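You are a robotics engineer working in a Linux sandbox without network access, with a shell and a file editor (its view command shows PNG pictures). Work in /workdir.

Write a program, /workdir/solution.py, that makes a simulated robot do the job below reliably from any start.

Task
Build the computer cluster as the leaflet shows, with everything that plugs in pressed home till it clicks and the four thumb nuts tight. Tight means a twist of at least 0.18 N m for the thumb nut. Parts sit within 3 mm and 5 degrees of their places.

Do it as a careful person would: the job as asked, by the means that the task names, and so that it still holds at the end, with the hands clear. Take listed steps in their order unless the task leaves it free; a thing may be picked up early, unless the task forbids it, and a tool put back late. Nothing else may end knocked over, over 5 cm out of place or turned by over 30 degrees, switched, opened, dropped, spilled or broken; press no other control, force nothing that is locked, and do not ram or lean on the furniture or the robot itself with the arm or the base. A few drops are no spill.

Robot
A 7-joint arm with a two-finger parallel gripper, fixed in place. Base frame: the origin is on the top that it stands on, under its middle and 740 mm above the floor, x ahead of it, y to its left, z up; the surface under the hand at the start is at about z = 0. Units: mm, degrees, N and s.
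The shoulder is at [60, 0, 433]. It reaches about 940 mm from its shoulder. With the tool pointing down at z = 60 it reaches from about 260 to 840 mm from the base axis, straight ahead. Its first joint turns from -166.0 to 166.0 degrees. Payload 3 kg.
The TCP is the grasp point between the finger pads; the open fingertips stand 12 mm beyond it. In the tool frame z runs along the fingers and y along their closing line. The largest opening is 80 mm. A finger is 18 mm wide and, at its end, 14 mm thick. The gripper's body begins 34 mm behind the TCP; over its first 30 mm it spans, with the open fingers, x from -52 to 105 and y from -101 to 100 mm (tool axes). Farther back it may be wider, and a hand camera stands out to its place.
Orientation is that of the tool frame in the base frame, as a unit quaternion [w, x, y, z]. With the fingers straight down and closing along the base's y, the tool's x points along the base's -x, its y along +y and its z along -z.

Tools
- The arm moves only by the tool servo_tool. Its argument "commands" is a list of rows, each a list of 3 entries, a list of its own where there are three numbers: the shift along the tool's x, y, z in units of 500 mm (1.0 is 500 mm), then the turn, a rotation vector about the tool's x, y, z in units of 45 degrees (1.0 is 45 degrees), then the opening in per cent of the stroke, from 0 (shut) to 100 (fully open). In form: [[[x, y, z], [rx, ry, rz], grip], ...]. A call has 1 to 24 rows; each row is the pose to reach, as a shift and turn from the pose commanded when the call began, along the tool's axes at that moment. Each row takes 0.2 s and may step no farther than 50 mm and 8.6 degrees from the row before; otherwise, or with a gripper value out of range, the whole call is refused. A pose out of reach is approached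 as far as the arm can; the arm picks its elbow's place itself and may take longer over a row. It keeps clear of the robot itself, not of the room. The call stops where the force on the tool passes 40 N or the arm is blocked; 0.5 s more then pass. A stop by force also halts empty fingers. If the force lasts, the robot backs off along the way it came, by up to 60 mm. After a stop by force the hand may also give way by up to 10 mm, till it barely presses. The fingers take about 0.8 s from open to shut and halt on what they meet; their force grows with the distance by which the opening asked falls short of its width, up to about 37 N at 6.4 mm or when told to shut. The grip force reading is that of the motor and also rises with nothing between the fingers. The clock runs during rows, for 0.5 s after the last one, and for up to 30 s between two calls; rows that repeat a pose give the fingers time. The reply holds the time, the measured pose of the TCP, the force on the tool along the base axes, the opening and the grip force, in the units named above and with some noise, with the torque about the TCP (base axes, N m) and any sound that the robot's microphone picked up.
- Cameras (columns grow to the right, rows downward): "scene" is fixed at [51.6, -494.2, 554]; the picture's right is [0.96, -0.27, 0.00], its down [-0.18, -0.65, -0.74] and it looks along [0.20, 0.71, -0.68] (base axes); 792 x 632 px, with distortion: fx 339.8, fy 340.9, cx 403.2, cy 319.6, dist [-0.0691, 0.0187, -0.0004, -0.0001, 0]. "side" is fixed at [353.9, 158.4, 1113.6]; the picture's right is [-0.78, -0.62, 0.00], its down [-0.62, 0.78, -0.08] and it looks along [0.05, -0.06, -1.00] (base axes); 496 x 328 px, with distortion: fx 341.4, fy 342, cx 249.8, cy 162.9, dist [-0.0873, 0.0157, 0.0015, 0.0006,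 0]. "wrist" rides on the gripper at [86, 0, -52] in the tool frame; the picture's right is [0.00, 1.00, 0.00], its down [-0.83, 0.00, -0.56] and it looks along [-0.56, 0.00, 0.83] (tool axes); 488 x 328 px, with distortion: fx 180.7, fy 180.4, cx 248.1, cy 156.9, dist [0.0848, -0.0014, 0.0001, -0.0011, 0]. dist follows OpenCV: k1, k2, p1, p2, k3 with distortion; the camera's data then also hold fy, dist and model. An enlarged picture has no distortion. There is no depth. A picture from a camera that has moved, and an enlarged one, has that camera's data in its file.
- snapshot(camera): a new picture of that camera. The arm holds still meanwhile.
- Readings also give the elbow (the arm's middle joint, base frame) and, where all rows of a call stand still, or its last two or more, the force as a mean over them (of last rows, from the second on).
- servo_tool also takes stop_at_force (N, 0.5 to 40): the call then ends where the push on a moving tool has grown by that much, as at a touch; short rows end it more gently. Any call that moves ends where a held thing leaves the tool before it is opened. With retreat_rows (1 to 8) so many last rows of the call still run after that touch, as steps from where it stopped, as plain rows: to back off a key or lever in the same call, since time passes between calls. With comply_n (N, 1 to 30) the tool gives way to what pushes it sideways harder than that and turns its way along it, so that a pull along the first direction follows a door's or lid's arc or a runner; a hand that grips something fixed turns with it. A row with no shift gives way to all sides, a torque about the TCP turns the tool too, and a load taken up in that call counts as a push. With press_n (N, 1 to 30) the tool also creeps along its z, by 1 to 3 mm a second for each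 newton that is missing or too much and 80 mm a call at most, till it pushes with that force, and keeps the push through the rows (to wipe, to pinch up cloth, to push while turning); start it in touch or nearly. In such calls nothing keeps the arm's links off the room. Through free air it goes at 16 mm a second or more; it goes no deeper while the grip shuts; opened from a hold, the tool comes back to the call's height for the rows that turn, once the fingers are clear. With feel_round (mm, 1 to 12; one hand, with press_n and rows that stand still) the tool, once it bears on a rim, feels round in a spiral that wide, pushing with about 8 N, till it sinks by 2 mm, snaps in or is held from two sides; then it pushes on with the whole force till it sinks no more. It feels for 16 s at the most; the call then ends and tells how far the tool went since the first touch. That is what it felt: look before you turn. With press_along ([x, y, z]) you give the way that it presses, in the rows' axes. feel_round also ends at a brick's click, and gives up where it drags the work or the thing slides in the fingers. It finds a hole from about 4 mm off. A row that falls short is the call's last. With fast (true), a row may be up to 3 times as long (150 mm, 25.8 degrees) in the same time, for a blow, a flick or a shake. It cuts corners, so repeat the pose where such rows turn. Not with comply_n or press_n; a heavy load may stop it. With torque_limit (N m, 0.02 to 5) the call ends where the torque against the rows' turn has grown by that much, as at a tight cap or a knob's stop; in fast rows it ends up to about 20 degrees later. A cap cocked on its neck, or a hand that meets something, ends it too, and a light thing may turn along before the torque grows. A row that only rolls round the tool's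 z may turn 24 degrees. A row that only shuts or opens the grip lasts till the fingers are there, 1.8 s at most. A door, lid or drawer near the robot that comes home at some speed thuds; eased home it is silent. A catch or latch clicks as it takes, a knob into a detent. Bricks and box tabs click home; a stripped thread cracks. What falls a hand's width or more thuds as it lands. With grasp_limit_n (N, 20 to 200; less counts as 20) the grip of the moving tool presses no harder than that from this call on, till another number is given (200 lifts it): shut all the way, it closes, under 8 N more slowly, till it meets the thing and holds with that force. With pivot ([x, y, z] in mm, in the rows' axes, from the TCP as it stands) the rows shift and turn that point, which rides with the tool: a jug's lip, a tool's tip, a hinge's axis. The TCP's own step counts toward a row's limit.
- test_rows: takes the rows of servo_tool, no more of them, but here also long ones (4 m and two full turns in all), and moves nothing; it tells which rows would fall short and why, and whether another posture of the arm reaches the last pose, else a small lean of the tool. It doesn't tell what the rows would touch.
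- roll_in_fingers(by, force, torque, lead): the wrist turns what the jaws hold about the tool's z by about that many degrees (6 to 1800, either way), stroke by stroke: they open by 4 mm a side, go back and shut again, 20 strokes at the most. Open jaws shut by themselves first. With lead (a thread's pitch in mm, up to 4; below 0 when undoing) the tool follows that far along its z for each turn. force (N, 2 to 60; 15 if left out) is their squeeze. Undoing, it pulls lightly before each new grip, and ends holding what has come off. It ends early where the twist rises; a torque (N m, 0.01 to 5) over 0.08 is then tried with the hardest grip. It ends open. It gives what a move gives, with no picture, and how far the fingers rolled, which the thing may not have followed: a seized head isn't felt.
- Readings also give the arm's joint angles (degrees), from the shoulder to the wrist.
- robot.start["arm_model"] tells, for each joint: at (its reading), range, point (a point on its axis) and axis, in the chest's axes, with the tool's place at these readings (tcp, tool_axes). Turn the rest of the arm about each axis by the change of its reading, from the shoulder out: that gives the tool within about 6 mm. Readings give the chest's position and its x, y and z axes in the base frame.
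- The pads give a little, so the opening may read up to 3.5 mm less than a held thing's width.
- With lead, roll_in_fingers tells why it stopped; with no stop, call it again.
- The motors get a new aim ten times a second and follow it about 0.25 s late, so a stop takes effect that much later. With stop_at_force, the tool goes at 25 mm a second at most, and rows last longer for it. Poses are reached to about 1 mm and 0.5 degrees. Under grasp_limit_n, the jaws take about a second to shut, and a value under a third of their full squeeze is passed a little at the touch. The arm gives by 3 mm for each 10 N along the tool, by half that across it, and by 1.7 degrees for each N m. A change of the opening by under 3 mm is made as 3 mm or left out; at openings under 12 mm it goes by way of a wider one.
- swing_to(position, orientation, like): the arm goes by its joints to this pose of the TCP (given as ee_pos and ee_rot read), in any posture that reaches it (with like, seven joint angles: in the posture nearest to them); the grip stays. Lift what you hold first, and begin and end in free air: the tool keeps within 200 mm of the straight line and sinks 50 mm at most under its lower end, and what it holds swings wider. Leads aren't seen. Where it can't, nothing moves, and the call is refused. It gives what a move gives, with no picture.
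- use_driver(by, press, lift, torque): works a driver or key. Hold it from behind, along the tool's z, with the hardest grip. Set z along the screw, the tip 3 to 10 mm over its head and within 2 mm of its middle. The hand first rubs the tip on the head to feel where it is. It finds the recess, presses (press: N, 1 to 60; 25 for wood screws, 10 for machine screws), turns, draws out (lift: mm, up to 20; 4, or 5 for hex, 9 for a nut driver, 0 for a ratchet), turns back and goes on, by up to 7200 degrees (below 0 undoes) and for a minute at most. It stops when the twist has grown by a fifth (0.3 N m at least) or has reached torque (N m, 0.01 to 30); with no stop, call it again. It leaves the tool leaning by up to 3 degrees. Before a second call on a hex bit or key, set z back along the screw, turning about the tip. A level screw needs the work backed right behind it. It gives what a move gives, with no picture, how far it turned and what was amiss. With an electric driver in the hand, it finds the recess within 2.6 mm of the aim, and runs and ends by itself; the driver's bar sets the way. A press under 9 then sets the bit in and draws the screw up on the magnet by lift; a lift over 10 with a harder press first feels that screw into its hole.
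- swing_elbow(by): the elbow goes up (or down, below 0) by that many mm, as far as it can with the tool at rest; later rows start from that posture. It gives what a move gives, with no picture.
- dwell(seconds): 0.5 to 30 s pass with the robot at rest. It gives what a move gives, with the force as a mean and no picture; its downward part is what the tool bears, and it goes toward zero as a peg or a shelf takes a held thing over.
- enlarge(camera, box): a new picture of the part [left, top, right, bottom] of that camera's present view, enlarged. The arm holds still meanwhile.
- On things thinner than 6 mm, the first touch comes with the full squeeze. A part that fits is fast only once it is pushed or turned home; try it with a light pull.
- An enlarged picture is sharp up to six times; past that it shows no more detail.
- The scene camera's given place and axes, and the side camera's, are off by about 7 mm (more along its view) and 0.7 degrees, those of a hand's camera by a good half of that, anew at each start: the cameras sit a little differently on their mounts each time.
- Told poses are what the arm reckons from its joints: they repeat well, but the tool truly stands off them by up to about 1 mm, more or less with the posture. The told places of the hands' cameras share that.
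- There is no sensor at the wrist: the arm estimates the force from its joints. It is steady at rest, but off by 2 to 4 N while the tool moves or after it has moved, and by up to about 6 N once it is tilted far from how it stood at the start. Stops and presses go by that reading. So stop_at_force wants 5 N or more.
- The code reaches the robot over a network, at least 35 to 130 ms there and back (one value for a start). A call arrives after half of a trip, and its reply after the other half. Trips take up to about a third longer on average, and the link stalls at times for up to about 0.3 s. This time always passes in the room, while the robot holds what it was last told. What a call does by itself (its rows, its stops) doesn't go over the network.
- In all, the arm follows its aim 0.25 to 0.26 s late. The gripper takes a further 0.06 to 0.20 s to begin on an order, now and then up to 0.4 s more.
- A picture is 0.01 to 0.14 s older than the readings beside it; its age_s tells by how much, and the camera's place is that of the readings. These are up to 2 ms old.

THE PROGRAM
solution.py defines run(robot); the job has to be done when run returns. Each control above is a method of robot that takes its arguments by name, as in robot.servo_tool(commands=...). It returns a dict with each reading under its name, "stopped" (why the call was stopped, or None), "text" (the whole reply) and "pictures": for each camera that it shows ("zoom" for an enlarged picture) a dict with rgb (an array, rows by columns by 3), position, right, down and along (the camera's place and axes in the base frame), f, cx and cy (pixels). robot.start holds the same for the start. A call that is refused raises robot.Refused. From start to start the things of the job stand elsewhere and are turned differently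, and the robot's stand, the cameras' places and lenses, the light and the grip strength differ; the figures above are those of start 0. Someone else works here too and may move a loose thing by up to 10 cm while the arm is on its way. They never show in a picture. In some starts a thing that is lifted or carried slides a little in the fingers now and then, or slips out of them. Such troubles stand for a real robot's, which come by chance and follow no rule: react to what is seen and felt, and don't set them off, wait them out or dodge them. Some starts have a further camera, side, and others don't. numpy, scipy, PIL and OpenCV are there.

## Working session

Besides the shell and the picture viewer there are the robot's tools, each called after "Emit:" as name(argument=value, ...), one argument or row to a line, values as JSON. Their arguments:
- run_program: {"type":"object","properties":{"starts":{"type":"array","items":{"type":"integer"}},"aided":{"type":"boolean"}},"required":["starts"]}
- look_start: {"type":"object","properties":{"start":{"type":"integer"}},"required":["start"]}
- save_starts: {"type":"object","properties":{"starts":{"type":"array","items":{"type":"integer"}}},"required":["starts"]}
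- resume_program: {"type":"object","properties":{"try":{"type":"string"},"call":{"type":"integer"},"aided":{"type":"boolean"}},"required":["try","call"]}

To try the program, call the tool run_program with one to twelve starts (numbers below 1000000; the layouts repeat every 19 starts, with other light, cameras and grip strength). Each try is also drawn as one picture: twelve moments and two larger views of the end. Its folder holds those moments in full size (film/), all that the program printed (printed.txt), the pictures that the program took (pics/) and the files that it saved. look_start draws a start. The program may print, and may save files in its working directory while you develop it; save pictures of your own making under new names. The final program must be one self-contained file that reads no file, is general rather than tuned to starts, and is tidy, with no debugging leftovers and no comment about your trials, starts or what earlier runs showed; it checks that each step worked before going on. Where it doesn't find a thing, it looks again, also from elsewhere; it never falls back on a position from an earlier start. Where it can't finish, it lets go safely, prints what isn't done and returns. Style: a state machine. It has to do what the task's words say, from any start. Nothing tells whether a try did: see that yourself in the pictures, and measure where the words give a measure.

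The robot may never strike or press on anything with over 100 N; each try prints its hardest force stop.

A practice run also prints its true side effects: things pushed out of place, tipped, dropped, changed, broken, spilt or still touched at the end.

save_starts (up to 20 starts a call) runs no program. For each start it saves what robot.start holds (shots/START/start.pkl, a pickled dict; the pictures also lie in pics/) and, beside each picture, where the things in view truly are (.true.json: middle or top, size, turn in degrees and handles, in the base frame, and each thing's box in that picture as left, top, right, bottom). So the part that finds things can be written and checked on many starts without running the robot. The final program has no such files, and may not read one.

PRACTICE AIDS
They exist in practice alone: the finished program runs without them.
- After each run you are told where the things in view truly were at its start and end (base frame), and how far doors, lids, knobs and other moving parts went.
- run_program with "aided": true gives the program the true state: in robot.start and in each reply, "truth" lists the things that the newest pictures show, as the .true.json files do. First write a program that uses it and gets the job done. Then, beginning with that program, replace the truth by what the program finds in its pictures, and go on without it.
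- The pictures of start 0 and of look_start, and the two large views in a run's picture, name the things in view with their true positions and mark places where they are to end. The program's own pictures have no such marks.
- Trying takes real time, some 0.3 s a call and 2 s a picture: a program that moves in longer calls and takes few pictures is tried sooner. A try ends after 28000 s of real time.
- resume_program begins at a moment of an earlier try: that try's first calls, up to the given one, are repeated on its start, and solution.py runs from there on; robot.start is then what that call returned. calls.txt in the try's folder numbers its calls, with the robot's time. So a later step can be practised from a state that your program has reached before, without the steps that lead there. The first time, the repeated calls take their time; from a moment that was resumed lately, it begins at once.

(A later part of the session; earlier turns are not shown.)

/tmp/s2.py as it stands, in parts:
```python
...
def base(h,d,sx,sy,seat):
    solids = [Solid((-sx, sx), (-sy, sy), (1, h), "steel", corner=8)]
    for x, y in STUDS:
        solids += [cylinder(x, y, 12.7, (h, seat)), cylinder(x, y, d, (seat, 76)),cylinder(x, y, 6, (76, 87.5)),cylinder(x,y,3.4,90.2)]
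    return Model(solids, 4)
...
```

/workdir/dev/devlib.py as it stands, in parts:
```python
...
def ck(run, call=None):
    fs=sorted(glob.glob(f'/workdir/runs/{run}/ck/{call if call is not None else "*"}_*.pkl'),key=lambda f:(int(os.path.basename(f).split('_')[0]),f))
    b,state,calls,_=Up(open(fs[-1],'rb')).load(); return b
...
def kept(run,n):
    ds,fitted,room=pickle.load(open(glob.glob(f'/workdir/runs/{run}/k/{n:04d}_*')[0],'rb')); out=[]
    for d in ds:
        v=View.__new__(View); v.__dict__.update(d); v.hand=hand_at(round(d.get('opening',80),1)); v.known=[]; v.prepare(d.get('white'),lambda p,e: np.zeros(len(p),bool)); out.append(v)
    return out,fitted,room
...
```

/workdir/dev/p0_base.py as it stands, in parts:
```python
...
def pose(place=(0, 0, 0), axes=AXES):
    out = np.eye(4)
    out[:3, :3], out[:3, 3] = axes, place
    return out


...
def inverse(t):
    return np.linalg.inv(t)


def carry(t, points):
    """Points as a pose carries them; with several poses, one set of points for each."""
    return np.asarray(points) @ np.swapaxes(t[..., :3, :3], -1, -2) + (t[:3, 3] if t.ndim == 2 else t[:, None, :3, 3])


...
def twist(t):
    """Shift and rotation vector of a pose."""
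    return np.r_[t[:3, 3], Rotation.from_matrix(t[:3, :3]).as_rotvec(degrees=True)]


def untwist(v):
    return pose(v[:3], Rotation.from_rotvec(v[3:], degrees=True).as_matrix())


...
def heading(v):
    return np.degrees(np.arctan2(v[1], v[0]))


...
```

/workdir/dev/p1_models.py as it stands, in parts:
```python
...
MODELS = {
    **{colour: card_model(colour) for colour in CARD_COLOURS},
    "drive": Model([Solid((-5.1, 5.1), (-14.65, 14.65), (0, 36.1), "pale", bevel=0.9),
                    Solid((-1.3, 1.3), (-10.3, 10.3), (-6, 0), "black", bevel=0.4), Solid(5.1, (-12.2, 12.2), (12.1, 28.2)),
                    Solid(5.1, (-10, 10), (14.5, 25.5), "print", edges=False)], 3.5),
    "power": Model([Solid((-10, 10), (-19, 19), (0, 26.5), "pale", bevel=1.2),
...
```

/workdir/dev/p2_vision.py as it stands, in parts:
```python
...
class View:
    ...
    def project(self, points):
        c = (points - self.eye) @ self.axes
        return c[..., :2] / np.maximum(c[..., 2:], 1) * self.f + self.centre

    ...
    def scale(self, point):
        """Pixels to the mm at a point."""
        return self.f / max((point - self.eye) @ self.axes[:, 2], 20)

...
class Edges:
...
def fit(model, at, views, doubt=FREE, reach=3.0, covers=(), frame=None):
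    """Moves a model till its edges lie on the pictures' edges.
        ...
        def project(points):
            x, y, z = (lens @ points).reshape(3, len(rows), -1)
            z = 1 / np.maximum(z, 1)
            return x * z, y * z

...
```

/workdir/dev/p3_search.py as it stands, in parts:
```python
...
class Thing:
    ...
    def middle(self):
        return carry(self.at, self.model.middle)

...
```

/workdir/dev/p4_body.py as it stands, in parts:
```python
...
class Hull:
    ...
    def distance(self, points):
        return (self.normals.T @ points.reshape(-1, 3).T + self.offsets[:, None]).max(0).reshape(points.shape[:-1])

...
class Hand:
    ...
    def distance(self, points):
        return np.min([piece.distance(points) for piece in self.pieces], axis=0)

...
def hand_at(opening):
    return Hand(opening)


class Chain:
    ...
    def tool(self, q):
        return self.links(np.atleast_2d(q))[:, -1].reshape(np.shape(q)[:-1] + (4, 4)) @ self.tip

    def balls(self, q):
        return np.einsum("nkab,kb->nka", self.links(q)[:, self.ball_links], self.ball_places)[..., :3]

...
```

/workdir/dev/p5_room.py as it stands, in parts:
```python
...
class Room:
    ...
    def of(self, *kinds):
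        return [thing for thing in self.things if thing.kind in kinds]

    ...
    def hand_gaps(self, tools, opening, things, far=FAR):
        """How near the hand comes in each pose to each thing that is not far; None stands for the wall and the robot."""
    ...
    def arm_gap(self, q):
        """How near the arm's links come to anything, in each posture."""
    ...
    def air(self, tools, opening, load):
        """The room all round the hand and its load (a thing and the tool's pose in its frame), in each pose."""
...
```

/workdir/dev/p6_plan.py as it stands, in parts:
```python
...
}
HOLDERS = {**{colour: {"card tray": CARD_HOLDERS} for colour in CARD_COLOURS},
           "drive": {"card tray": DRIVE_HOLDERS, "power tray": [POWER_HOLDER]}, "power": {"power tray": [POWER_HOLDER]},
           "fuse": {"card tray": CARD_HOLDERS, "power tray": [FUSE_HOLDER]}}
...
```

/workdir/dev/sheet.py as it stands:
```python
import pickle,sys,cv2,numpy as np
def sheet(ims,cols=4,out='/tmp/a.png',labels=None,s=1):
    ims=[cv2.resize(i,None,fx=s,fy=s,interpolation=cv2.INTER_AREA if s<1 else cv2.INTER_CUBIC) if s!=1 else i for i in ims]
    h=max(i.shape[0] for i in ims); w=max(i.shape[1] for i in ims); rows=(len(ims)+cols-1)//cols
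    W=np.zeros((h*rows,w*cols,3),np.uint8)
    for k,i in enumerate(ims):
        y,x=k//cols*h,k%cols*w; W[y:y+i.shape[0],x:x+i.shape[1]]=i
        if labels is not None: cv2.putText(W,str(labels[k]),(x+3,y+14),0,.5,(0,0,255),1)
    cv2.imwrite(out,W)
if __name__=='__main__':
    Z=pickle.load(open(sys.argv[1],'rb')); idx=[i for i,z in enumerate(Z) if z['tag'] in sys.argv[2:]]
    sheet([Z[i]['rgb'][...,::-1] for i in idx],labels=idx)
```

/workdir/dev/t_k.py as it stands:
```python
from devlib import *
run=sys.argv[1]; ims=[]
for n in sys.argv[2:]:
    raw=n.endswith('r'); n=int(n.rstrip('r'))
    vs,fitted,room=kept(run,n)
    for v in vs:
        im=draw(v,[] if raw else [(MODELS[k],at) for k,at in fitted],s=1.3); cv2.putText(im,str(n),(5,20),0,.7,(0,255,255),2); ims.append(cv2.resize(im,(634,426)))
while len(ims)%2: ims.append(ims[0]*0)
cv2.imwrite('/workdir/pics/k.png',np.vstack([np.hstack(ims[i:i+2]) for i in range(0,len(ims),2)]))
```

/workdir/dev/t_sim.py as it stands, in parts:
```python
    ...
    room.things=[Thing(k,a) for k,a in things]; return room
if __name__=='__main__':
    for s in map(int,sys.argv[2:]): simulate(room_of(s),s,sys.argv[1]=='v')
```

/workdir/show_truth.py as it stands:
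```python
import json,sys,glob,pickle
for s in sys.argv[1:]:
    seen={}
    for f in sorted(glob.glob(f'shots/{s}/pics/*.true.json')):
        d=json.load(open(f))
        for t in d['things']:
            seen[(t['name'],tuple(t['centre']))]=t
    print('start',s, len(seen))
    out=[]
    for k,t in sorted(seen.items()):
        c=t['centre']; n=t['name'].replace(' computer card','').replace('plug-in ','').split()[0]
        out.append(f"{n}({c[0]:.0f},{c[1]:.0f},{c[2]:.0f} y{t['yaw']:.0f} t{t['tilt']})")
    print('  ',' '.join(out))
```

```bash
cd /workdir/dev; cat > t_cam.py <<'P'
from devlib import *
run=sys.argv[1]
b=ck(run); print(b.seat[:3,3])
for n in range(int(sys.argv[2]),int(sys.argv[3])):
    f=glob.glob(f'/workdir/runs/{run}/k/{n:04d}_*')[0]
    vs,_,_=kept(run,n)
    for v in vs:
        d=v.told[:3,3]-(v.tool@b.seat)[:3,3]; r=twist(inverse(v.tool@b.seat)@v.told)[3:]
        print(n,os.path.basename(f)[5:-4].ljust(16),v.tool[:3,3].round(),'yaw',round(heading(v.tool[:,0])),'d',d,'rot',r)
P
python3 t_cam.py 021_start11 12 45; grep -m2 "enlarge" /workdir/runs/021_start11/replies.txt | cut -c1-700
```

```text
[ 86.8    0.47 -51.3 ]
12 close_board      [207. 532. 206.] yaw -90 d [0.61 1.23 0.68] rot [ 0.01  0.21 -0.03]
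12 close_board      [207. 600. 193.] yaw 0 d [-0.38  1.27  0.2 ] rot [-0.19  0.1  -0.04]
12 close_board      [148. 566. 193.] yaw 89 d [-0.53  0.48  0.39] rot [-0.16 -0.   -0.11]
13 close_base       [341. 284. 233.] yaw -1 d [-0.3   1.13  0.47] rot [-0.21  0.18  0.09]
13 close_base       [282. 378. 198.] yaw 38 d [-0.23  1.1  -0.01] rot [-0.25  0.06 -0.03]
13 close_base       [341. 216. 233.] yaw -92 d [0.68 0.79 0.17] rot [-0.02  0.16 -0.  ]
14 glance_board     [212. 524.  67.] yaw 180 d [0.49 0.28 0.43] rot [-0.05  0.02 -0.08]
15 load_board       [212. 524.  67.] yaw 179 d [0.48 0.17 0.37] rot [-0.05  0.02 -0.04]
16 load_board       [287. 243. 131.] yaw -180 d [ 0.49 -0.17  0.51] rot [-0.11  0.05 -0.06]
17 glance_base      [287. 243. 131.] yaw -180 d [ 0.49 -0.17  0.51] rot [-0.11  0.06 -0.06]
18 load_board       [286. 242. 109.] yaw -180 d [0.49 0.24 0.45] rot [-0.03  0.02 -0.08]
19 glance_base      [286. 242. 109.] yaw -180 d [0.49 0.24 0.45] rot [-0.03  0.02 -0.08]
20 close_red        [368. 648. 132.] yaw -135 d [0.71 0.7  0.44] rot [-0.03  0.1   0.02]
20 close_red        [368. 648. 132.] yaw -45 d [0.41 1.38 0.15] rot [-0.26  0.17 -0.06]
21 close_card_tray  [402. 526. 207.] yaw -45 d [0.22 1.19 0.33] rot [-0.15  0.13  0.01]
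21 close_card_tray  [342. 560. 195.] yaw 46 d [-1.    0.87  0.08] rot [-0.18  0.07 -0.08]
21 close_card_tray  [461. 560. 195.] yaw 46 d [-0.53  0.71  0.11] rot [-0.3   0.14 -0.02]
22 glance_red       [370. 644.  73.] yaw -87 d [0.56 0.69 0.43] rot [-0.12  0.22  0.07]
23 load_red         [369. 644.  72.] yaw -87 d [0.77 0.86 0.64] rot [-0.08  0.21  0.11]
24 load_red         [429. 484.  68.] yaw 91 d [-0.44 -0.23 -0.49] rot [-0.15 -0.09  0.09]
25 glance_card_tray [429. 484.  68.] yaw 91 d [-0.44 -0.23 -0.49] rot [-0.15 -0.09  0.09]
26 load_red         [430. 483.  46.] yaw 91 d [-0.48 -0.43 -0.53] rot [-0.16 -0.12 -0.01]
27 glance_card_tray [430. 483.  46.] yaw 91 d [-0.38 -0.53 -0.53] rot [-0.34 -0.09  0.03]
28 load_red         [426. 484.  36.] yaw 90 d [-0.54 -0.08 -0.31] rot [-0.17 -0.04  0.03]
29 glance_red       [423. 486.  88.] yaw 90 d [-0.42 -0.5  -0.02] rot [-0.16 -0.09  0.08]
30 close_board      [342. 286. 210.] yaw -46 d [0.59 1.63 0.3 ] rot [-0.04  0.21  0.04]
30 close_board      [282. 320. 210.] yaw 43 d [-0.54  0.93  0.47] rot [-0.11  0.11 -0.1 ]
30 close_board      [171. 315. 175.] yaw 84 d [-0.46  0.46  0.12] rot [-0.1   0.05 -0.04]
31 glance_red       [430. 495.  85.] yaw -1 d [-0.48  1.18  0.59] rot [-0.23  0.12 -0.04]
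32 load_red         [430. 497.  84.] yaw -1 d [-0.46  1.26  0.75] rot [-0.14  0.09  0.02]
33 load_red         [304. 318.  81.] yaw 0 d [-0.21  0.77  0.3 ] rot [-0.23  0.1  -0.01]
34 glance_board     [304. 318.  81.] yaw 0 d [-0.21  0.77  0.4 ] rot [-0.23  0.1  -0.01]
35 load_red         [298. 318.  60.] yaw 0 d [-0.41  1.25  0.27] rot [-0.13  0.13 -0.01]
36 glance_board     [298. 318.  60.] yaw 0 d [-0.31  1.25  0.27] rot [-0.13  0.13 -0.01]
37 close_yellow     [419. 285. 133.] yaw -45 d [0.07 1.49 0.24] rot [-0.19  0.25  0.05]
37 close_yellow     [418. 328. 126.] yaw 0 d [-0.32  1.37  0.48] rot [-0.13  0.17 -0.04]
38 glance_yellow    [419. 286.  69.] yaw 106 d [-0.    0.23  0.36] rot [-0.19 -0.03 -0.12]
39 load_yellow      [419. 286.  69.] yaw 106 d [-0.15  0.11  0.17] rot [-0.15  0.01 -0.11]
40 load_yellow      [201. 650.  70.] yaw -90 d [0.25 0.99 0.34] rot [-0.04  0.15  0.06]
41 close_yellow     [200. 650. 132.] yaw -90 d [0.39 0.93 0.68] rot [-0.   0.2  0.1]
41 close_yellow     [200. 650. 133.] yaw 0 d [-0.3   1.05  0.27] rot [-0.26  0.19  0.04]
42 glance_yellow    [209. 649.  71.] yaw 180 d [ 1.   -0.09 -0.08] rot [ 0.05 -0.08  0.02]
43 load_yellow      [210. 649.  71.] yaw 180 d [0.8  0.21 0.02] rot [ 0.03 -0.07  0.02]
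44 load_yellow      [429. 532.  72.] yaw -90 d [0.33 0.73 0.39] rot [-0.11  0.13  0.13]
4 enlarge {'camera': 'wrist', 'box': [0, 0, 260, 174]}  1.98 times; it has an f, cx and cy of its own
5 enlarge {'camera': 'wrist', 'box': [0, 154, 260, 328]}  2.00 times; it has an f, cx and cy of its own
```

```bash
cd /workdir/dev; cat > t_cam2.py <<'P'
from devlib import *
for run in sys.argv[1:]:
    b=ck(run); sets=[]
    for f in sorted(glob.glob(f'/workdir/runs/{run}/k/*close*')):
        kind=os.path.basename(f)[11:-4].replace('_',' ')
        if kind not in ('board','card tray','power tray','deck','base'): continue
        vs,fitted,room=kept(run,int(os.path.basename(f)[:4])); at=fitted[0][1]; m=MODELS[kind]; rows=[]
        for v in vs:
            a,s=fit(m,at,[v],(30,30,30,1,1,30),3)
            if s>.55: rows.append((v,v.project(carry(a,m.corners*[.6,.6,1])),1/v.scale(carry(a,m.middle))))
        if len(rows)>1: sets.append((m,at,rows))
        if len(sets)>=12: break
    for name in ('told','tool'):
        def err(x):
            out=[]
            for k,(m,at,rows) in enumerate(sets):
                P=carry(at@untwist(x[6+6*k:12+6*k]),m.corners*[.6,.6,1])
                for v,px,w in rows:
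                    c=(v.told if name=='told' else v.tool@b.seat)@untwist(x[:6]); v.eye,v.axes=c[:3,3],c[:3,:3]
                    out+=list(w*(v.project(P)-px).ravel())
            return np.r_[out,x*0.001]
        r=least_squares(err,np.r_[twist(b.mount),np.zeros(6*len(sets))],loss='soft_l1',f_scale=.3)
        e=r.fun[:-len(r.x)]; print(run,len(sets),name,'median',np.median(abs(e)).round(3),'rms',e.std().round(3),r.x[:6])
P
python3 t_cam2.py 021_start11 021_start9 021_start12 021_start1
```

```text
021_start11 9 told median 0.114 rms 0.341 [ 0.64  2.98 -2.27 -0.22 -0.2  -0.11]
021_start11 9 tool median 0.145 rms 0.325 [ 0.63  3.2  -2.57 -0.41 -0.25 -0.07]
021_start9 9 told median 0.098 rms 0.154 [-1.19 -2.51 -2.75  0.12 -0.05 -0.01]
021_start9 9 tool median 0.101 rms 0.162 [-1.6  -2.49 -3.03  0.09 -0.03 -0.  ]
021_start12 7 told median 0.101 rms 0.179 [-0.8  -1.61  1.89  0.22 -0.07  0.09]
021_start12 7 tool median 0.117 rms 0.212 [-0.2  -1.66  1.7   0.2   0.04 -0.01]
021_start1 4 told median 0.11 rms 0.244 [-3.82 -0.26 -4.52  0.26 -0.15  0.17]
021_start1 4 tool median 0.161 rms 0.306 [-3.1   0.5  -4.5   0.34 -0.24  0.18]
```

```bash
cd /workdir/runs; cat > /workdir/dev/rp.sh <<'P'
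#!/bin/bash
# rp.sh run from to: compact replies
awk -v a=$2 -v b=$3 '$1>=a && $1<=b' /workdir/runs/$1/replies.txt | sed -E "s/ \| chest position.*1\.0\]\]//; s/ \| elbow: [^|]*//; s/\| joints allow[^|]*//; s/([0-9]\.[0-9]{2})[0-9]+/\1/g; s/gripper_force/gf/; s/servo_tool //; s/the commanded pose[^|]*//; s/joint angles/q/; s/'(position|orientation)': \[[^]]*\], //g; s/ee_rot[^|]*\| //; s/ \| / /g" | cut -c1-${4:-420}
P
chmod +x /workdir/dev/rp.sh; /workdir/dev/rp.sh 021_start11 141 146; /workdir/dev/rp.sh 021_start11 336 340; grep -h "swing_to {} {'stopped'" 021*/log.txt | cut -c1-150; python3 /workdir/show_truth.py 11 | head -30
```

```text
141 {} [  9.87   0.   -49.02] time: 152.5 ee_pos: [216.0, 422.5, 76.2] force: [-1.4, 0.9, -0.5] torque: [-0.21, -0.17, -0.13] grip_width: 28.8 gf: 39.0 q: [46.1, 34.7, 20.4, 137.0, 45.6, 16.0, -19.3]
142 {} [0. 0. 0.] time: 153.4 ee_pos: [215.8, 422.6, 76.0] force: [-1.2, 0.9, -0.5] mean force: [-1.3, 0.93, -0.45] torque: [-0.2, -0.16, -0.13] grip_width: 28.8 gf: 39.0 q: [46.1, 34.7, 20.4, 137.0, 45.6, 16.0, -19.3]
143 enlarge {'camera': 'wrist', 'box': [183, 163, 309, 247]}  3.91 times; it has an f, cx and cy of its own
144 swing_to {'like': [48.20, 35.78, 23.08, 136.10, 47.25, 13.47, -0.42]}  time: 155.0 ee_pos: [196.0, 436.2, 79.8] force: [6.4, -5.5, 0.2] torque: [0.21, 0.45, -0.09] grip_width: 28.8 gf: 39.1 q: [50.4, 34.2, 19.6, 136.7, 43.0, 15.3, -1.2]| stops so far: 1, the hardest at 40 N stopped: the force on the tool passed its limit at 40 N (the readings are from after the stop); 
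145 {'stop_at_force': 15} [ 12.72   0.   -48.36] time: 158.1 ee_pos: [199.1, 425.4, 129.1] force: [0.1, -0.2, -0.5] torque: [0.0, -0.02, -0.09] grip_width: 28.8 gf: 39.5 q: [48.8, 24.5, 20.1, 141.7, 42.5, 20.2, -0.2]| stops so far: 1, the hardest at 40 N
146 {} [0. 0. 0.] time: 159.0 ee_pos: [199.1, 425.5, 128.9] force: [0.0, -0.3, -0.5] mean force: [0.03, -0.26, -0.48] torque: [0.01, -0.03, -0.09] grip_width: 28.8 gf: 38.8 q: [48.8, 24.6, 20.1, 141.7, 42.5, 20.2, -0.2]| stops so far: 1, the hardest at 40 N
336 {'press_n': 26, 'press_along': [0.01, -0.00, 0.99]} [0. 0. 0.] time: 413.5 ee_pos: [298.6, 317.6, 45.3] force: [-4.2, -4.5, 24.3] mean force: [-4.16, -4.45, 23.12] torque: [0.01, -0.34, 0.08] grip_width: 14.9 gf: 38.6 q: [36.6, 37.4, 4.9, 142.6, -54.8, 1.7, -84.5]| stops so far: 1, the hardest at 40 N
337 {} [0. 0. 0.] time: 416.0 ee_pos: [298.6, 317.6, 45.2] force: [0.4, 0.0, 1.2] mean force: [0.4, -0.05, 1.25] torque: [-0.02, -0.01, 0.03] grip_width: 19.0 gf: 0.0 q: [36.6, 37.4, 4.8, 142.6, -54.9, 1.6, -84.3]| stops so far: 1, the hardest at 40 N
338 {} [ -1.71   0.   -56.97] time: 417.4 ee_pos: [298.9, 315.9, 93.3] force: [-0.7, -1.2, 1.6] torque: [0.12, -0.1, -0.18] grip_width: 19.0 gf: 0.0 q: [24.5, 28.8, 17.1, 148.0, -48.4, 8.3, -91.9]| stops so far: 1, the hardest at 40 N
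339 swing_to {'like': [5.90, 26.31, 26.16, 141.15, -37.77, 18.60, -113.99]}  time: 419.1 ee_pos: [334.3, 311.1, 103.7] force: [-0.4, -0.4, 1.3] torque: [0.07, -0.09, -0.01] grip_width: 19.0 gf: 0.1 q: [18.8, 28.1, 19.9, 146.0, -46.3, 11.4, -98.0]| stops so far: 2, the hardest at 40 N stopped: the force on the tool passed its limit at 40 N (the readings are from after the stop); 
340 {'stop_at_force': 15} [ -0.9    0.   -49.99] time: 421.7 ee_pos: [334.1, 310.7, 153.4] force: [-0.4, -1.3, 1.2] torque: [0.05, -0.18, -0.22] grip_width: 19.0 gf: 0.1 q: [7.6, 19.3, 33.3, 150.2, -34.5, 16.9, -107.4]| stops so far: 2, the hardest at 40 N
   ! 144 swing_to {} {'stopped': 'the force on the tool passed its limit at 40 N (the readings'} [6.4, -5.5, 0.2]
   ! 339 swing_to {} {'stopped': 'the force on the tool passed its limit at 40 N (the readings'} [-0.4, -0.4, 1.3]
   ! 3980 swing_to {} {'stopped': 'the force on the tool passed its limit at 40 N (the readings'} [-0.2, -0.2, -0.7]
   ! 692 swing_to {} {'stopped': 'the held thing left the tool; the commanded pose is now the '} [-0.1, 0.1, -1.6]
   ! 908 swing_to {} {'stopped': 'the held thing left the tool; the commanded pose is now the '} [-1.5, 0.3, -1.7]
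   ! 991 swing_to {} {'stopped': 'the held thing left the tool; the commanded pose is now the '} [0.1, -0.1, -2.8]
   ! 1721 swing_to {} {'stopped': 'the force on the tool passed its limit at 40 N (the readings'} [-1.5, 1.1, -2.3]
   ! 5751 swing_to {} {'stopped': 'the force on the tool passed its limit at 52 N (the readings'} [-10.0, 1.5, 7.0]
   ! 6012 swing_to {} {'stopped': 'the force on the tool passed its limit at 40 N (the readings'} [-1.9, 1.8, 0.2]
   ! 6013 swing_to {} {'stopped': 'the force on the tool passed its limit at 40 N (the readings'} [-1.1, 2.5, -1.8]
   ! 6014 swing_to {} {'stopped': 'the force on the tool passed its limit at 40 N (the readings'} [0.5, 1.1, -0.7]
   ! 6016 swing_to {} {'stopped': 'the force on the tool passed its limit at 45 N (the readings'} [-2.6, -2.2, 4.9]
   ! 6022 swing_to {} {'stopped': 'the force on the tool passed its limit at 42 N (the readings', 'heard': 'thud, thud'} [-4.1, 1.7, 7.6]
   ! 6023 swing_to {} {'stopped': 'the force on the tool passed its limit at 40 N (the readings'} [-1.6, 3.1, 5.0]
   ! 6026 swing_to {} {'stopped': 'the force on the tool passed its limit at 56 N (the readings'} [-4.5, -1.0, 7.0]
   ! 6027 swing_to {} {'stopped': 'the force on the tool passed its limit at 63 N (the readings'} [-2.4, -0.4, 2.1]
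   ! 6029 swing_to {} {'stopped': 'the force on the tool passed its limit at 42 N (the readings'} [1.0, -0.4, 10.4]
   ! 6030 swing_to {} {'stopped': 'the force on the tool passed its limit at 41 N (the readings'} [-0.4, 1.3, 7.8]
   ! 6031 swing_to {} {'stopped': 'the force on the tool passed its limit at 44 N (the readings'} [-1.3, 0.5, 5.6]
   ! 186 swing_to {} {'stopped': 'the held thing left the tool; the commanded pose is now the '} [-0.6, 0.8, -0.7]
   ! 237 swing_to {} {'stopped': 'the held thing left the tool; the commanded pose is now the '} [-1.5, -0.2, -0.2]
   ! 2675 swing_to {} {'stopped': 'the force on the tool passed its limit at 40 N (the readings'} [0.2, -2.1, -1.1]
   ! 2679 swing_to {} {'stopped': 'the force on the tool passed its limit at 40 N (the readings'} [-2.9, -1.2, -0.9]
   ! 2683 swing_to {} {'stopped': 'the force on the tool passed its limit at 40 N (the readings'} [0.7, -2.1, -2.7]
   ! 2687 swing_to {} {'stopped': 'the force on the tool passed its limit at 40 N (the readings'} [-2.1, -2.0, -2.7]
   ! 2808 swing_to {} {'stopped': 'the force on the tool passed its limit at 40 N (the readings'} [-1.7, 3.5, -1.7]
   ! 3529 swing_to {} {'stopped': 'the force on the tool passed its limit at 40 N (the readings'} [1.2, -0.9, -0.4]
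start 11 0
   
```

```bash
cd /workdir/dev; cat > t_top.py <<'P'
from devlib import *
# t_top.py run call [q...]: top view of the believed room, with the arm's balls and hand
def top(b,qs,name='/workdir/pics/top.png',centre=None,R=330):
    c=b.tool[:3,3] if centre is None else centre; s=700/(2*R); im=np.full((700,1400,3),255,'u1')
    for off,(i,j) in ((0,(0,1)),(700,(1,2))):
        P=lambda p: np.c_[(p[:,i]-c[i])*s+350+off,350-(p[:,j]-c[j])*s].round().astype(np.int32)
        for t in b.room.things:
            if np.linalg.norm((t.middle-c)[:2])>R+t.model.radius: continue
            for so in t.model.solids:
                if so.hard: cv2.polylines(im,[cv2.convexHull(P(carry(t.at,so.corners)))],True,(90,90,90),1)
            if not off: cv2.putText(im,t.kind,tuple(P(t.middle[None])[0]),0,.45,(0,0,200),1)
        for q,col in zip(qs,((200,0,0),(0,160,0),(0,0,220))):
            q=np.array([q],float)
            for p,r in zip(P(b.chain.balls(q)[0]),b.chain.radii): cv2.circle(im,tuple(p),int(r*s),col,1)
            for h in hand_at(round(b.opening,1)).pieces: cv2.polylines(im,[cv2.convexHull(P(carry(b.chain.tool(q[0]),h.corners)))],True,col,1)
    cv2.imwrite(name,im)
if __name__=='__main__':
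    b=ck(sys.argv[1],sys.argv[2]); qs=[b.q]+[eval(a) for a in sys.argv[3:]]; top(b,qs)
    for q in qs:
        q=np.array([q],float); g=b.room.hand_gaps(b.chain.tool(q),b.opening,b.room.things)
        print('arm',b.room.arm_gap(q),{k.kind if k else k:v for k,v in g.items()})
P
python3 t_top.py 021_start11 144; cp ../pics/top.png ../pics/top1.png;  python3 t_top.py 021_start11 339
```

```text
arm [85.8] {None: array([30.]), 'base': array([0.32]), 'drive': array([-4.37])}
arm [105.38] {None: array([30.]), 'base': array([14.04]), 'red': array([21.79])}
```

View /workdir/pics/top1.png

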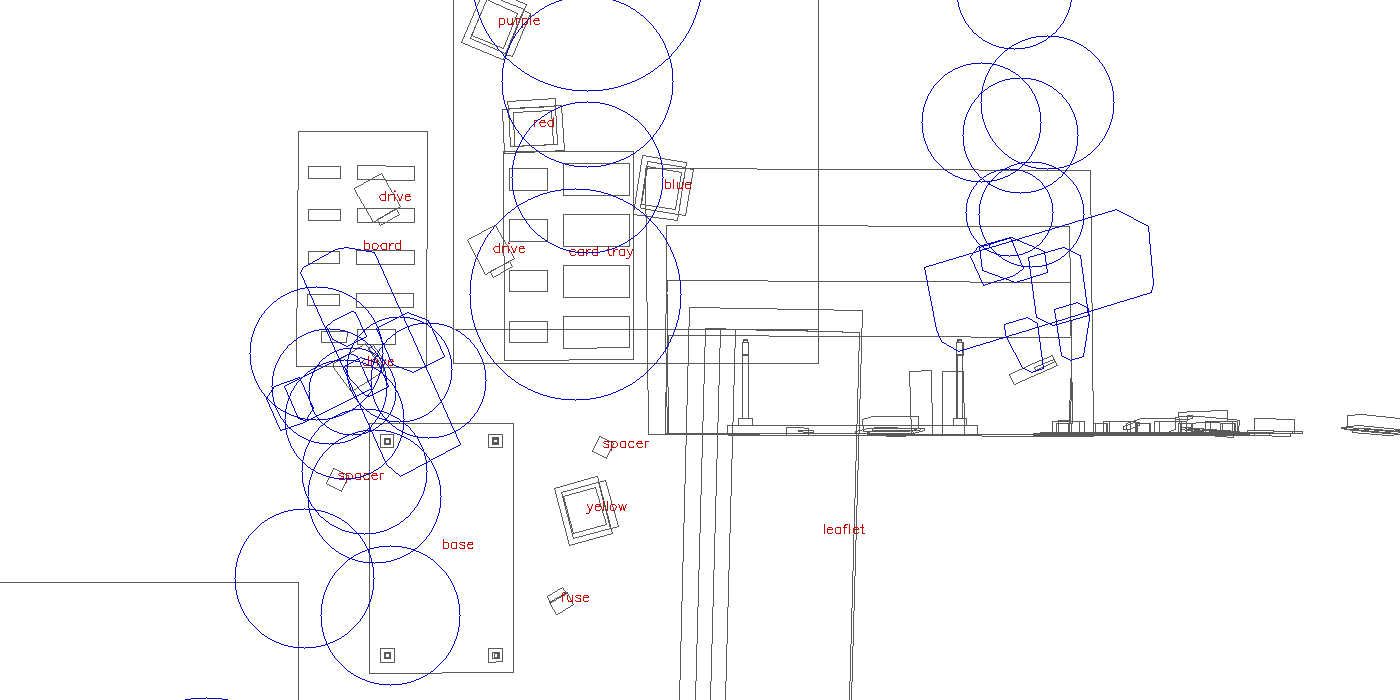

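View /workdir/pics/top.png

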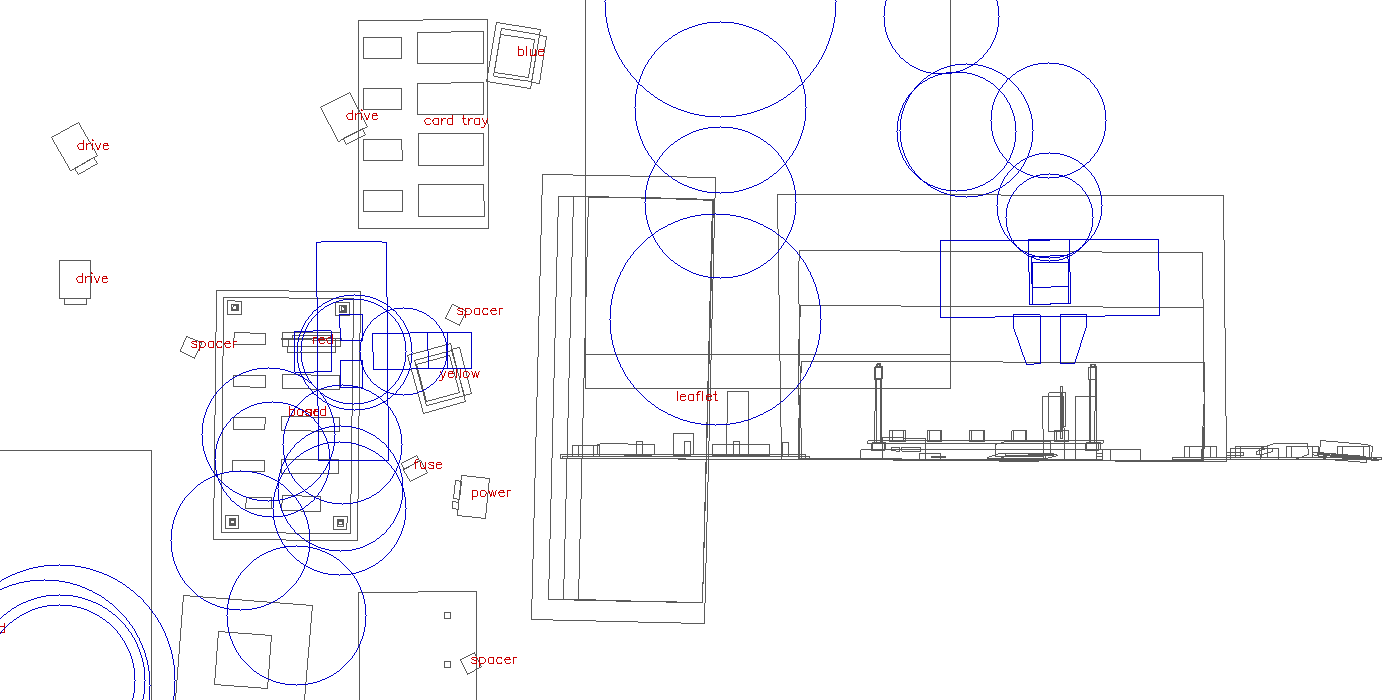

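```bash
cd /workdir/dev; python3 t_k.py 021_start11 17 30 34 36; cp ../pics/k.png ../pics/k1.png; python3 t_k.py 021_start14 5 6 7 8
```

```text
(no output)
```

View /workdir/pics/k1.png

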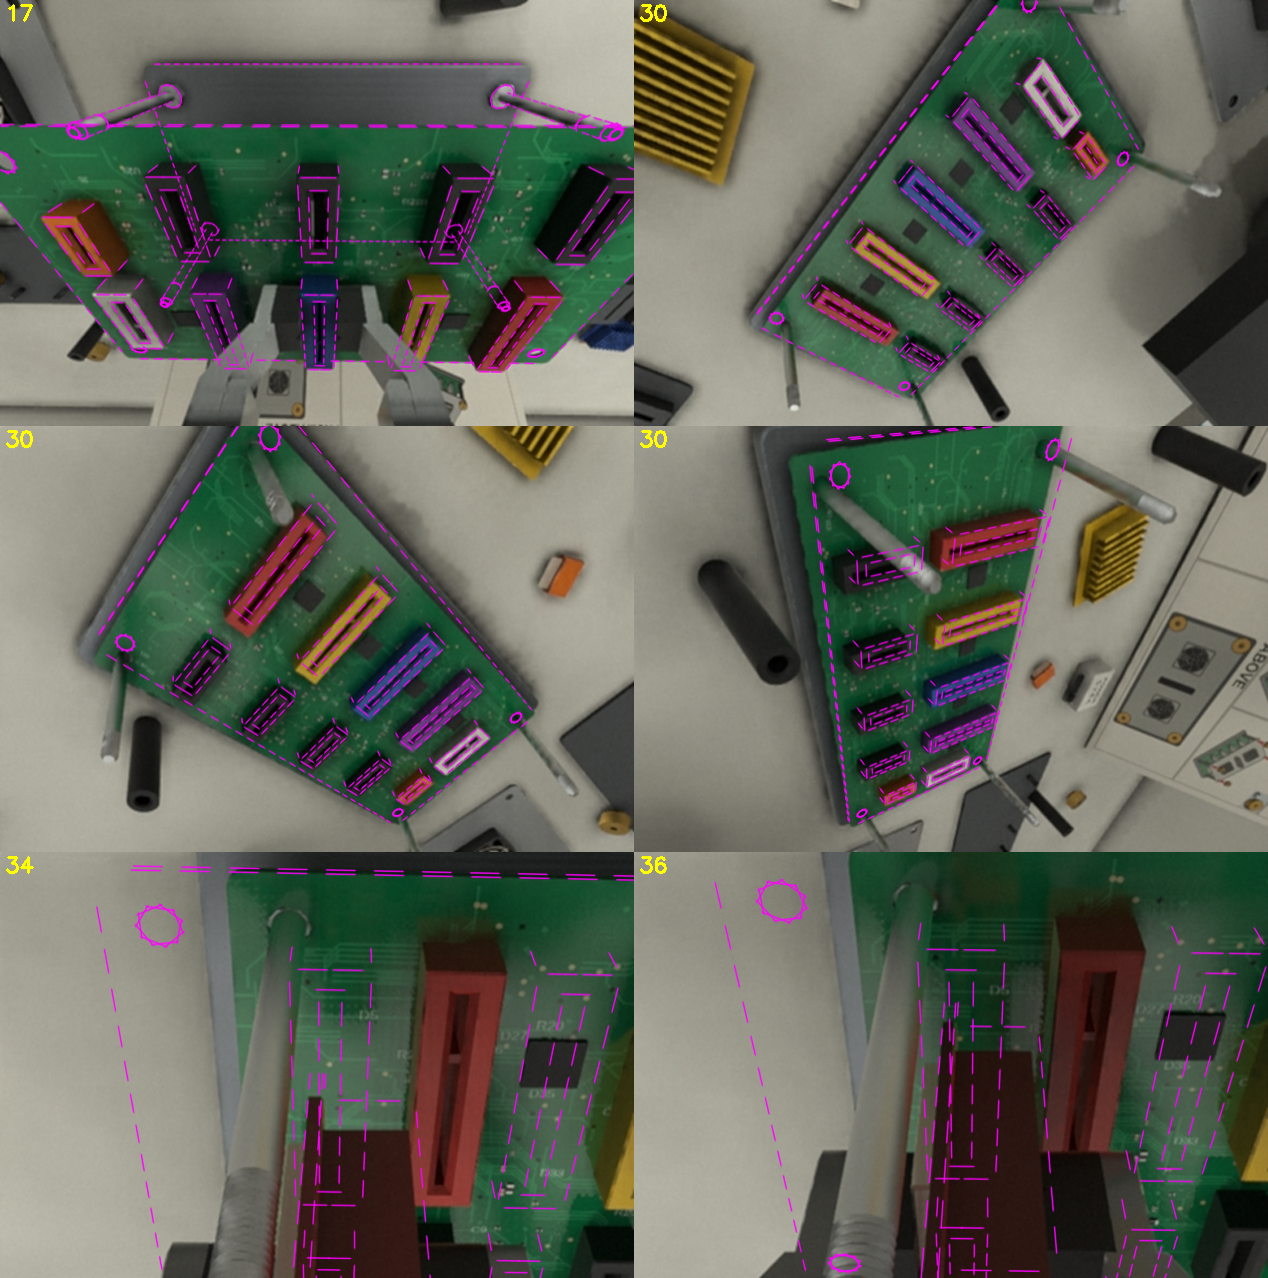

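View /workdir/pics/k.png

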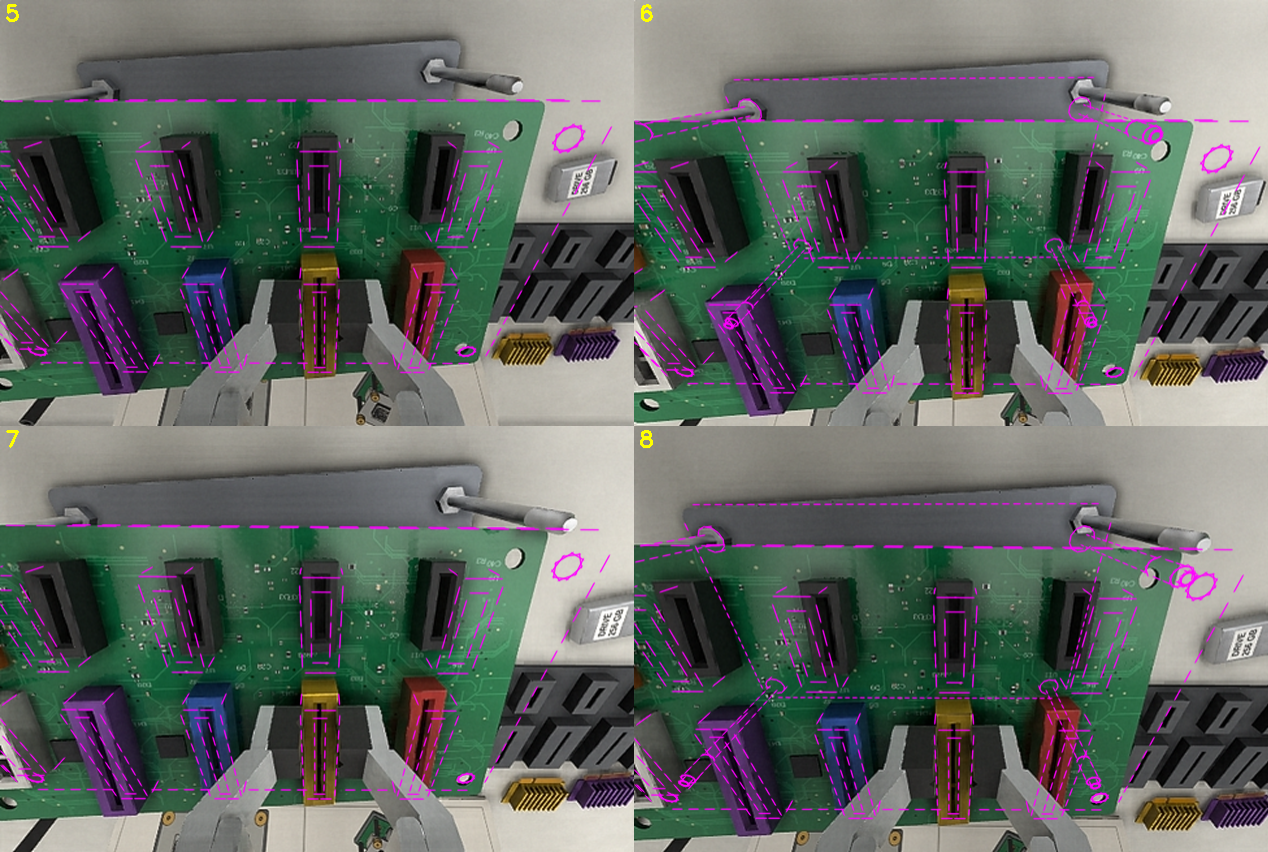

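```bash
cd /workdir/dev; cat > t_sw.py <<'P'
from devlib import *
import re
def rows(run):
    q=None
    for l in open(f'/workdir/runs/{run}/replies.txt'):
        m=re.search(r'joint angles: (\[[^]]*\])',l)
        if not m: continue
        q1=np.array(eval(m[1]))
        if ' swing_to ' in l[:20] and q is not None and 'stopped' not in l:
            yield int(l.split()[0]),q,np.array(eval(re.search(r"'like': (\[[^]]*\])",l)[1])),q1,float(re.search(r'time: ([\d.]+)',l)[1])-t
        q=q1; t=float(re.search(r'time: ([\d.]+)',l)[1])
if __name__=='__main__':
  for run in sys.argv[1:]:
    b=ck(run); D=[];E=[]
    for n,q,like,q1,dt in rows(run):
        c=[carry(b.chain.tool(np.linspace(q,e,9)),hand_at(80.).corners) for e in (like,q1)]
        D.append(np.linalg.norm(c[0]-c[1],axis=2).max()); E.append(abs(like-q1).max())
    print(run,len(D),'path dev',np.percentile(D,[50,90,99,100]),'q dev',np.percentile(E,[50,90,99,100]))
P
python3 t_sw.py 021_start11 021_start9 021_start14; ./rp.sh 021_start14 146 154 330; ./rp.sh 021_start11 238 243 330
```

```text
021_start11 769 path dev [ 1.16  2.03  5.02 11.42] q dev [1.09 3.33 7.29 7.95]
021_start9 516 path dev [ 1.23  2.17  8.04 21.1 ] q dev [ 1.27  4.56  8.56 15.85]
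021_start14 998 path dev [ 1.23  2.01  5.64 32.12] q dev [ 1.12  4.36  9.32 17.1 ]
146 {} [  4.    -0.   -49.84] time: 149.3 ee_pos: [118.5, 296.5, 68.2] force: [0.6, -0.2, -2.9] torque: [-0.15, 0.02, 0.01] grip_width: 12.5 gf: 40.9 q: [51.4, 33.0, 10.6, 146.3, -129.0, 3.2, -95.7]
147 {} [0. 0. 0.] time: 150.1 ee_pos: [118.5, 296.5, 67.7] force: [0.7, -0.2, -2.9] mean force: [0.7, -0.17, -2.9] torque: [-0.15, 0.04, 0.02] grip_width: 12.5 gf: 41.2 q: [51.3, 33.1, 10.7, 146.2, -129.1, 3.3, -95.7]
148 enlarge {'camera': 'wrist', 'box': [12, 16, 476, 328]}  1.11 times; it has an f, cx and cy of its own
149 swing_to {'like': [36.91, 32.40, 18.52, 147.29, -79.96, -2.56, -98.65]}  time: 152.8 ee_pos: [148.8, 372.3, 98.7] force: [-1.1, -0.6, -0.9] torque: [-0.2, -0.32, 0.02] grip_width: 12.5 gf: 41.1 q: [35.3, 32.8, 19.9, 147.3, -79.8, -1.9, -99.5]
150 swing_to {'like': [22.52, 31.70, 26.34, 148.39, -30.82, -8.43, -101.60]}  time: 154.7 ee_pos: [269.1, 405.0, 125.5] force: [1.1, 0.2, -0.5] torque: [-0.3, 0.01, 0.08] grip_width: 12.5 gf: 41.2 q: [22.1, 32.1, 25.6, 147.5, -36.9, -8.1, -96.6]
151 swing_to {'like': [8.13, 31.00, 34.16, 149.49, 18.31, -14.30, -104.56]}  time: 156.7 ee_pos: [396.6, 325.0, 132.9] force: [0.6, 1.3, -1.8] torque: [-0.3, 0.14, 0.08] grip_width: 12.5 gf: 40.7 q: [8.8, 30.7, 32.6, 149.8, 13.9, -14.2, -100.8]
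152 swing_to {'like': [-6.25, 30.30, 41.98, 150.59, 67.45, -20.16, -107.51]}  time: 158.7 ee_pos: [424.1, 172.3, 128.5] force: [5.2, -0.2, -0.2] torque: [-0.12, -0.05, 0.1] grip_width: 12.5 gf: 40.7 q: [-6.4, 30.1, 41.7, 150.9, 65.9, -20.3, -106.4]
153 swing_to {'like': [-18.19, 22.08, 46.71, 152.46, 139.71, -21.35, -114.14]}  time: 161.1 ee_pos: [287.5, 82.5, 157.3] force: [2.3, -1.2, -0.2] torque: [-0.01, 0.09, -0.06] grip_width: 12.2 gf: 41.4 q: [-19.9, 22.1, 49.6, 153.6, 136.0, -21.4, -109.3]
154 {'stop_at_force': 10} [-2.19  0.08 24.97] time: 162.9 ee_pos: [287.4, 82.7, 132.6] force: [0.0, -0.3, -1.3] torque: [-0.11, -0.15, -0.09] grip_width: 12.2 gf: 40.4 q: [-10.6, 24.9, 41.0, 153.6, 129.3, -18.0, -101.7]
238 {'stop_at_force': 6} [-0.56  0.15 76.13] time: 278.4 ee_pos: [287.6, 242.3, 32.7] force: [-1.6, -0.3, 3.3] torque: [0.12, 0.24, 0.08] grip_width: 12.7 gf: 38.7 q: [42.4, 38.4, 9.9, 155.0, 27.2, -14.3, 23.5]| stops so far: 1, the hardest at 40 N
239 {} [0. 0. 0.] time: 279.4 ee_pos: [287.6, 242.3, 32.7] force: [0.7, 0.8, 1.0] mean force: [0.22, 0.74, 1.51] torque: [-0.06, 0.1, -0.03] grip_width: 16.8 gf: 0.1 q: [42.2, 38.4, 10.0, 155.0, 27.1, -14.5, 23.4]| stops so far: 1, the hardest at 40 N
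240 {} [  -0.49    0.   -124.  ] time: 281.9 ee_pos: [287.2, 242.7, 156.6] force: [-0.4, 1.0, 0.9] torque: [-0.1, -0.07, -0.18] grip_width: 16.8 gf: 0.1 q: [71.4, 7.9, -19.1, 166.1, 18.7, 6.9, 33.5]| stops so far: 1, the hardest at 40 N
241 swing_to {'like': [65.27, 30.64, -6.19, 124.31, 5.51, 25.71, 28.59]}  time: 284.4 ee_pos: [351.2, 473.5, 143.7] force: [-1.2, -1.0, 1.3] torque: [0.18, -0.29, -0.04] grip_width: 16.8 gf: 0.1 q: [65.6, 30.7, -6.5, 124.2, 6.2, 26.1, 28.4]| stops so far: 1, the hardest at 40 N
242 swing_to {'like': [59.15, 53.39, 6.70, 82.52, -7.67, 44.52, 23.68]}  time: 286.4 ee_pos: [368.0, 647.5, 132.6] force: [-0.8, -0.5, -0.4] torque: [0.01, -0.21, -0.06] grip_width: 16.8 gf: 0.1 q: [58.9, 53.4, 7.1, 82.4, -8.0, 44.8, 24.0]| stops so far: 1, the hardest at 40 N
243 {} [0. 0. 0.] time: 287.2 ee_pos: [368.0, 647.5, 132.4] force: [-0.5, -0.4, -0.5] mean force: [-0.39, -0.39, -0.47] torque: [0.01, -0.17, -0.06] grip_width: 16.8 gf: 0.0 q: [58.9, 53.4, 7.0, 82.5, -8.0, 44.6, 24.0]| stops so far: 1, the hardest at 40 N
```

```bash
cd /workdir/dev; cat > t_sw2.py <<'P'
from t_sw import *
run=sys.argv[1]; b=ck(run,sys.argv[2]); lo,hi=int(sys.argv[2]),int(sys.argv[3])
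if len(sys.argv)>4: b.load=None
for n,q,like,q1,dt in rows(run):
    if lo<n<=hi:
        Q=np.linspace(q,q1,40); T=b.chain.tool(Q); base,=b.room.of('base')
        P=carry(base.at,base.model.shell); out=f'{n} dt {dt:.1f} air {b.room.air(T,b.opening,b.load).min():.0f} arm {b.room.arm_gap(Q).min():.0f}'
        if b.load: out+=' studs to load %.0f'%b.load[0].model.distance(carry(b.load[1]@inverse(T),P)).min()+' tilt '+str(np.degrees(np.arccos(-T[::8,2,2])).round())
        print(out)
P
python3 t_sw2.py 021_start14 148 153; python3 t_sw2.py 021_start11 240 268;  python3 t_sw2.py 021_start11 268 295; grep -i -h "someone\|moved by" /workdir/runs/021_start1[14]/*.txt | head -5 | cut -c1-200; ls /workdir/runs/021_start14
```

```text
149 dt 2.7 air 16 arm 75 studs to load 102 tilt [ 5.  5.  7.  9. 11.]
150 dt 1.9 air 30 arm 99 studs to load 135 tilt [13. 14. 16. 18. 19.]
151 dt 2.0 air 30 arm 127 studs to load 94 tilt [20. 21. 22. 22. 22.]
152 dt 2.0 air 1 arm 122 studs to load -1 tilt [21. 21. 19. 18. 16.]
153 dt 2.4 air 3 arm 88 studs to load -1 tilt [14. 10.  7.  3.  1.]
241 dt 2.5 air 30 arm 90
242 dt 2.0 air 30 arm 166
245 dt 3.6 air 30 arm 217
248 dt 2.9 air 30 arm 205
251 dt 2.9 air 30 arm 206
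254 dt 2.4 air 30 arm 163
258 dt 3.6 air 30 arm 128
269 dt 4.1 air -11 arm 60 studs to load 102 tilt [24. 25. 30. 38. 46.]
270 dt 1.3 air -11 arm 59 studs to load 102 tilt [53. 55. 58. 60. 63.]
294 dt 2.7 air -6 arm 62 studs to load 90 tilt [60. 59. 57. 56. 54.]
295 dt 1.9 air -5 arm 79 studs to load 35 tilt [52. 49. 46. 42. 38.]
calls.txt
ck
film
film.png
k
log.txt
pics
printed.txt
replies.txt
solution.py
```

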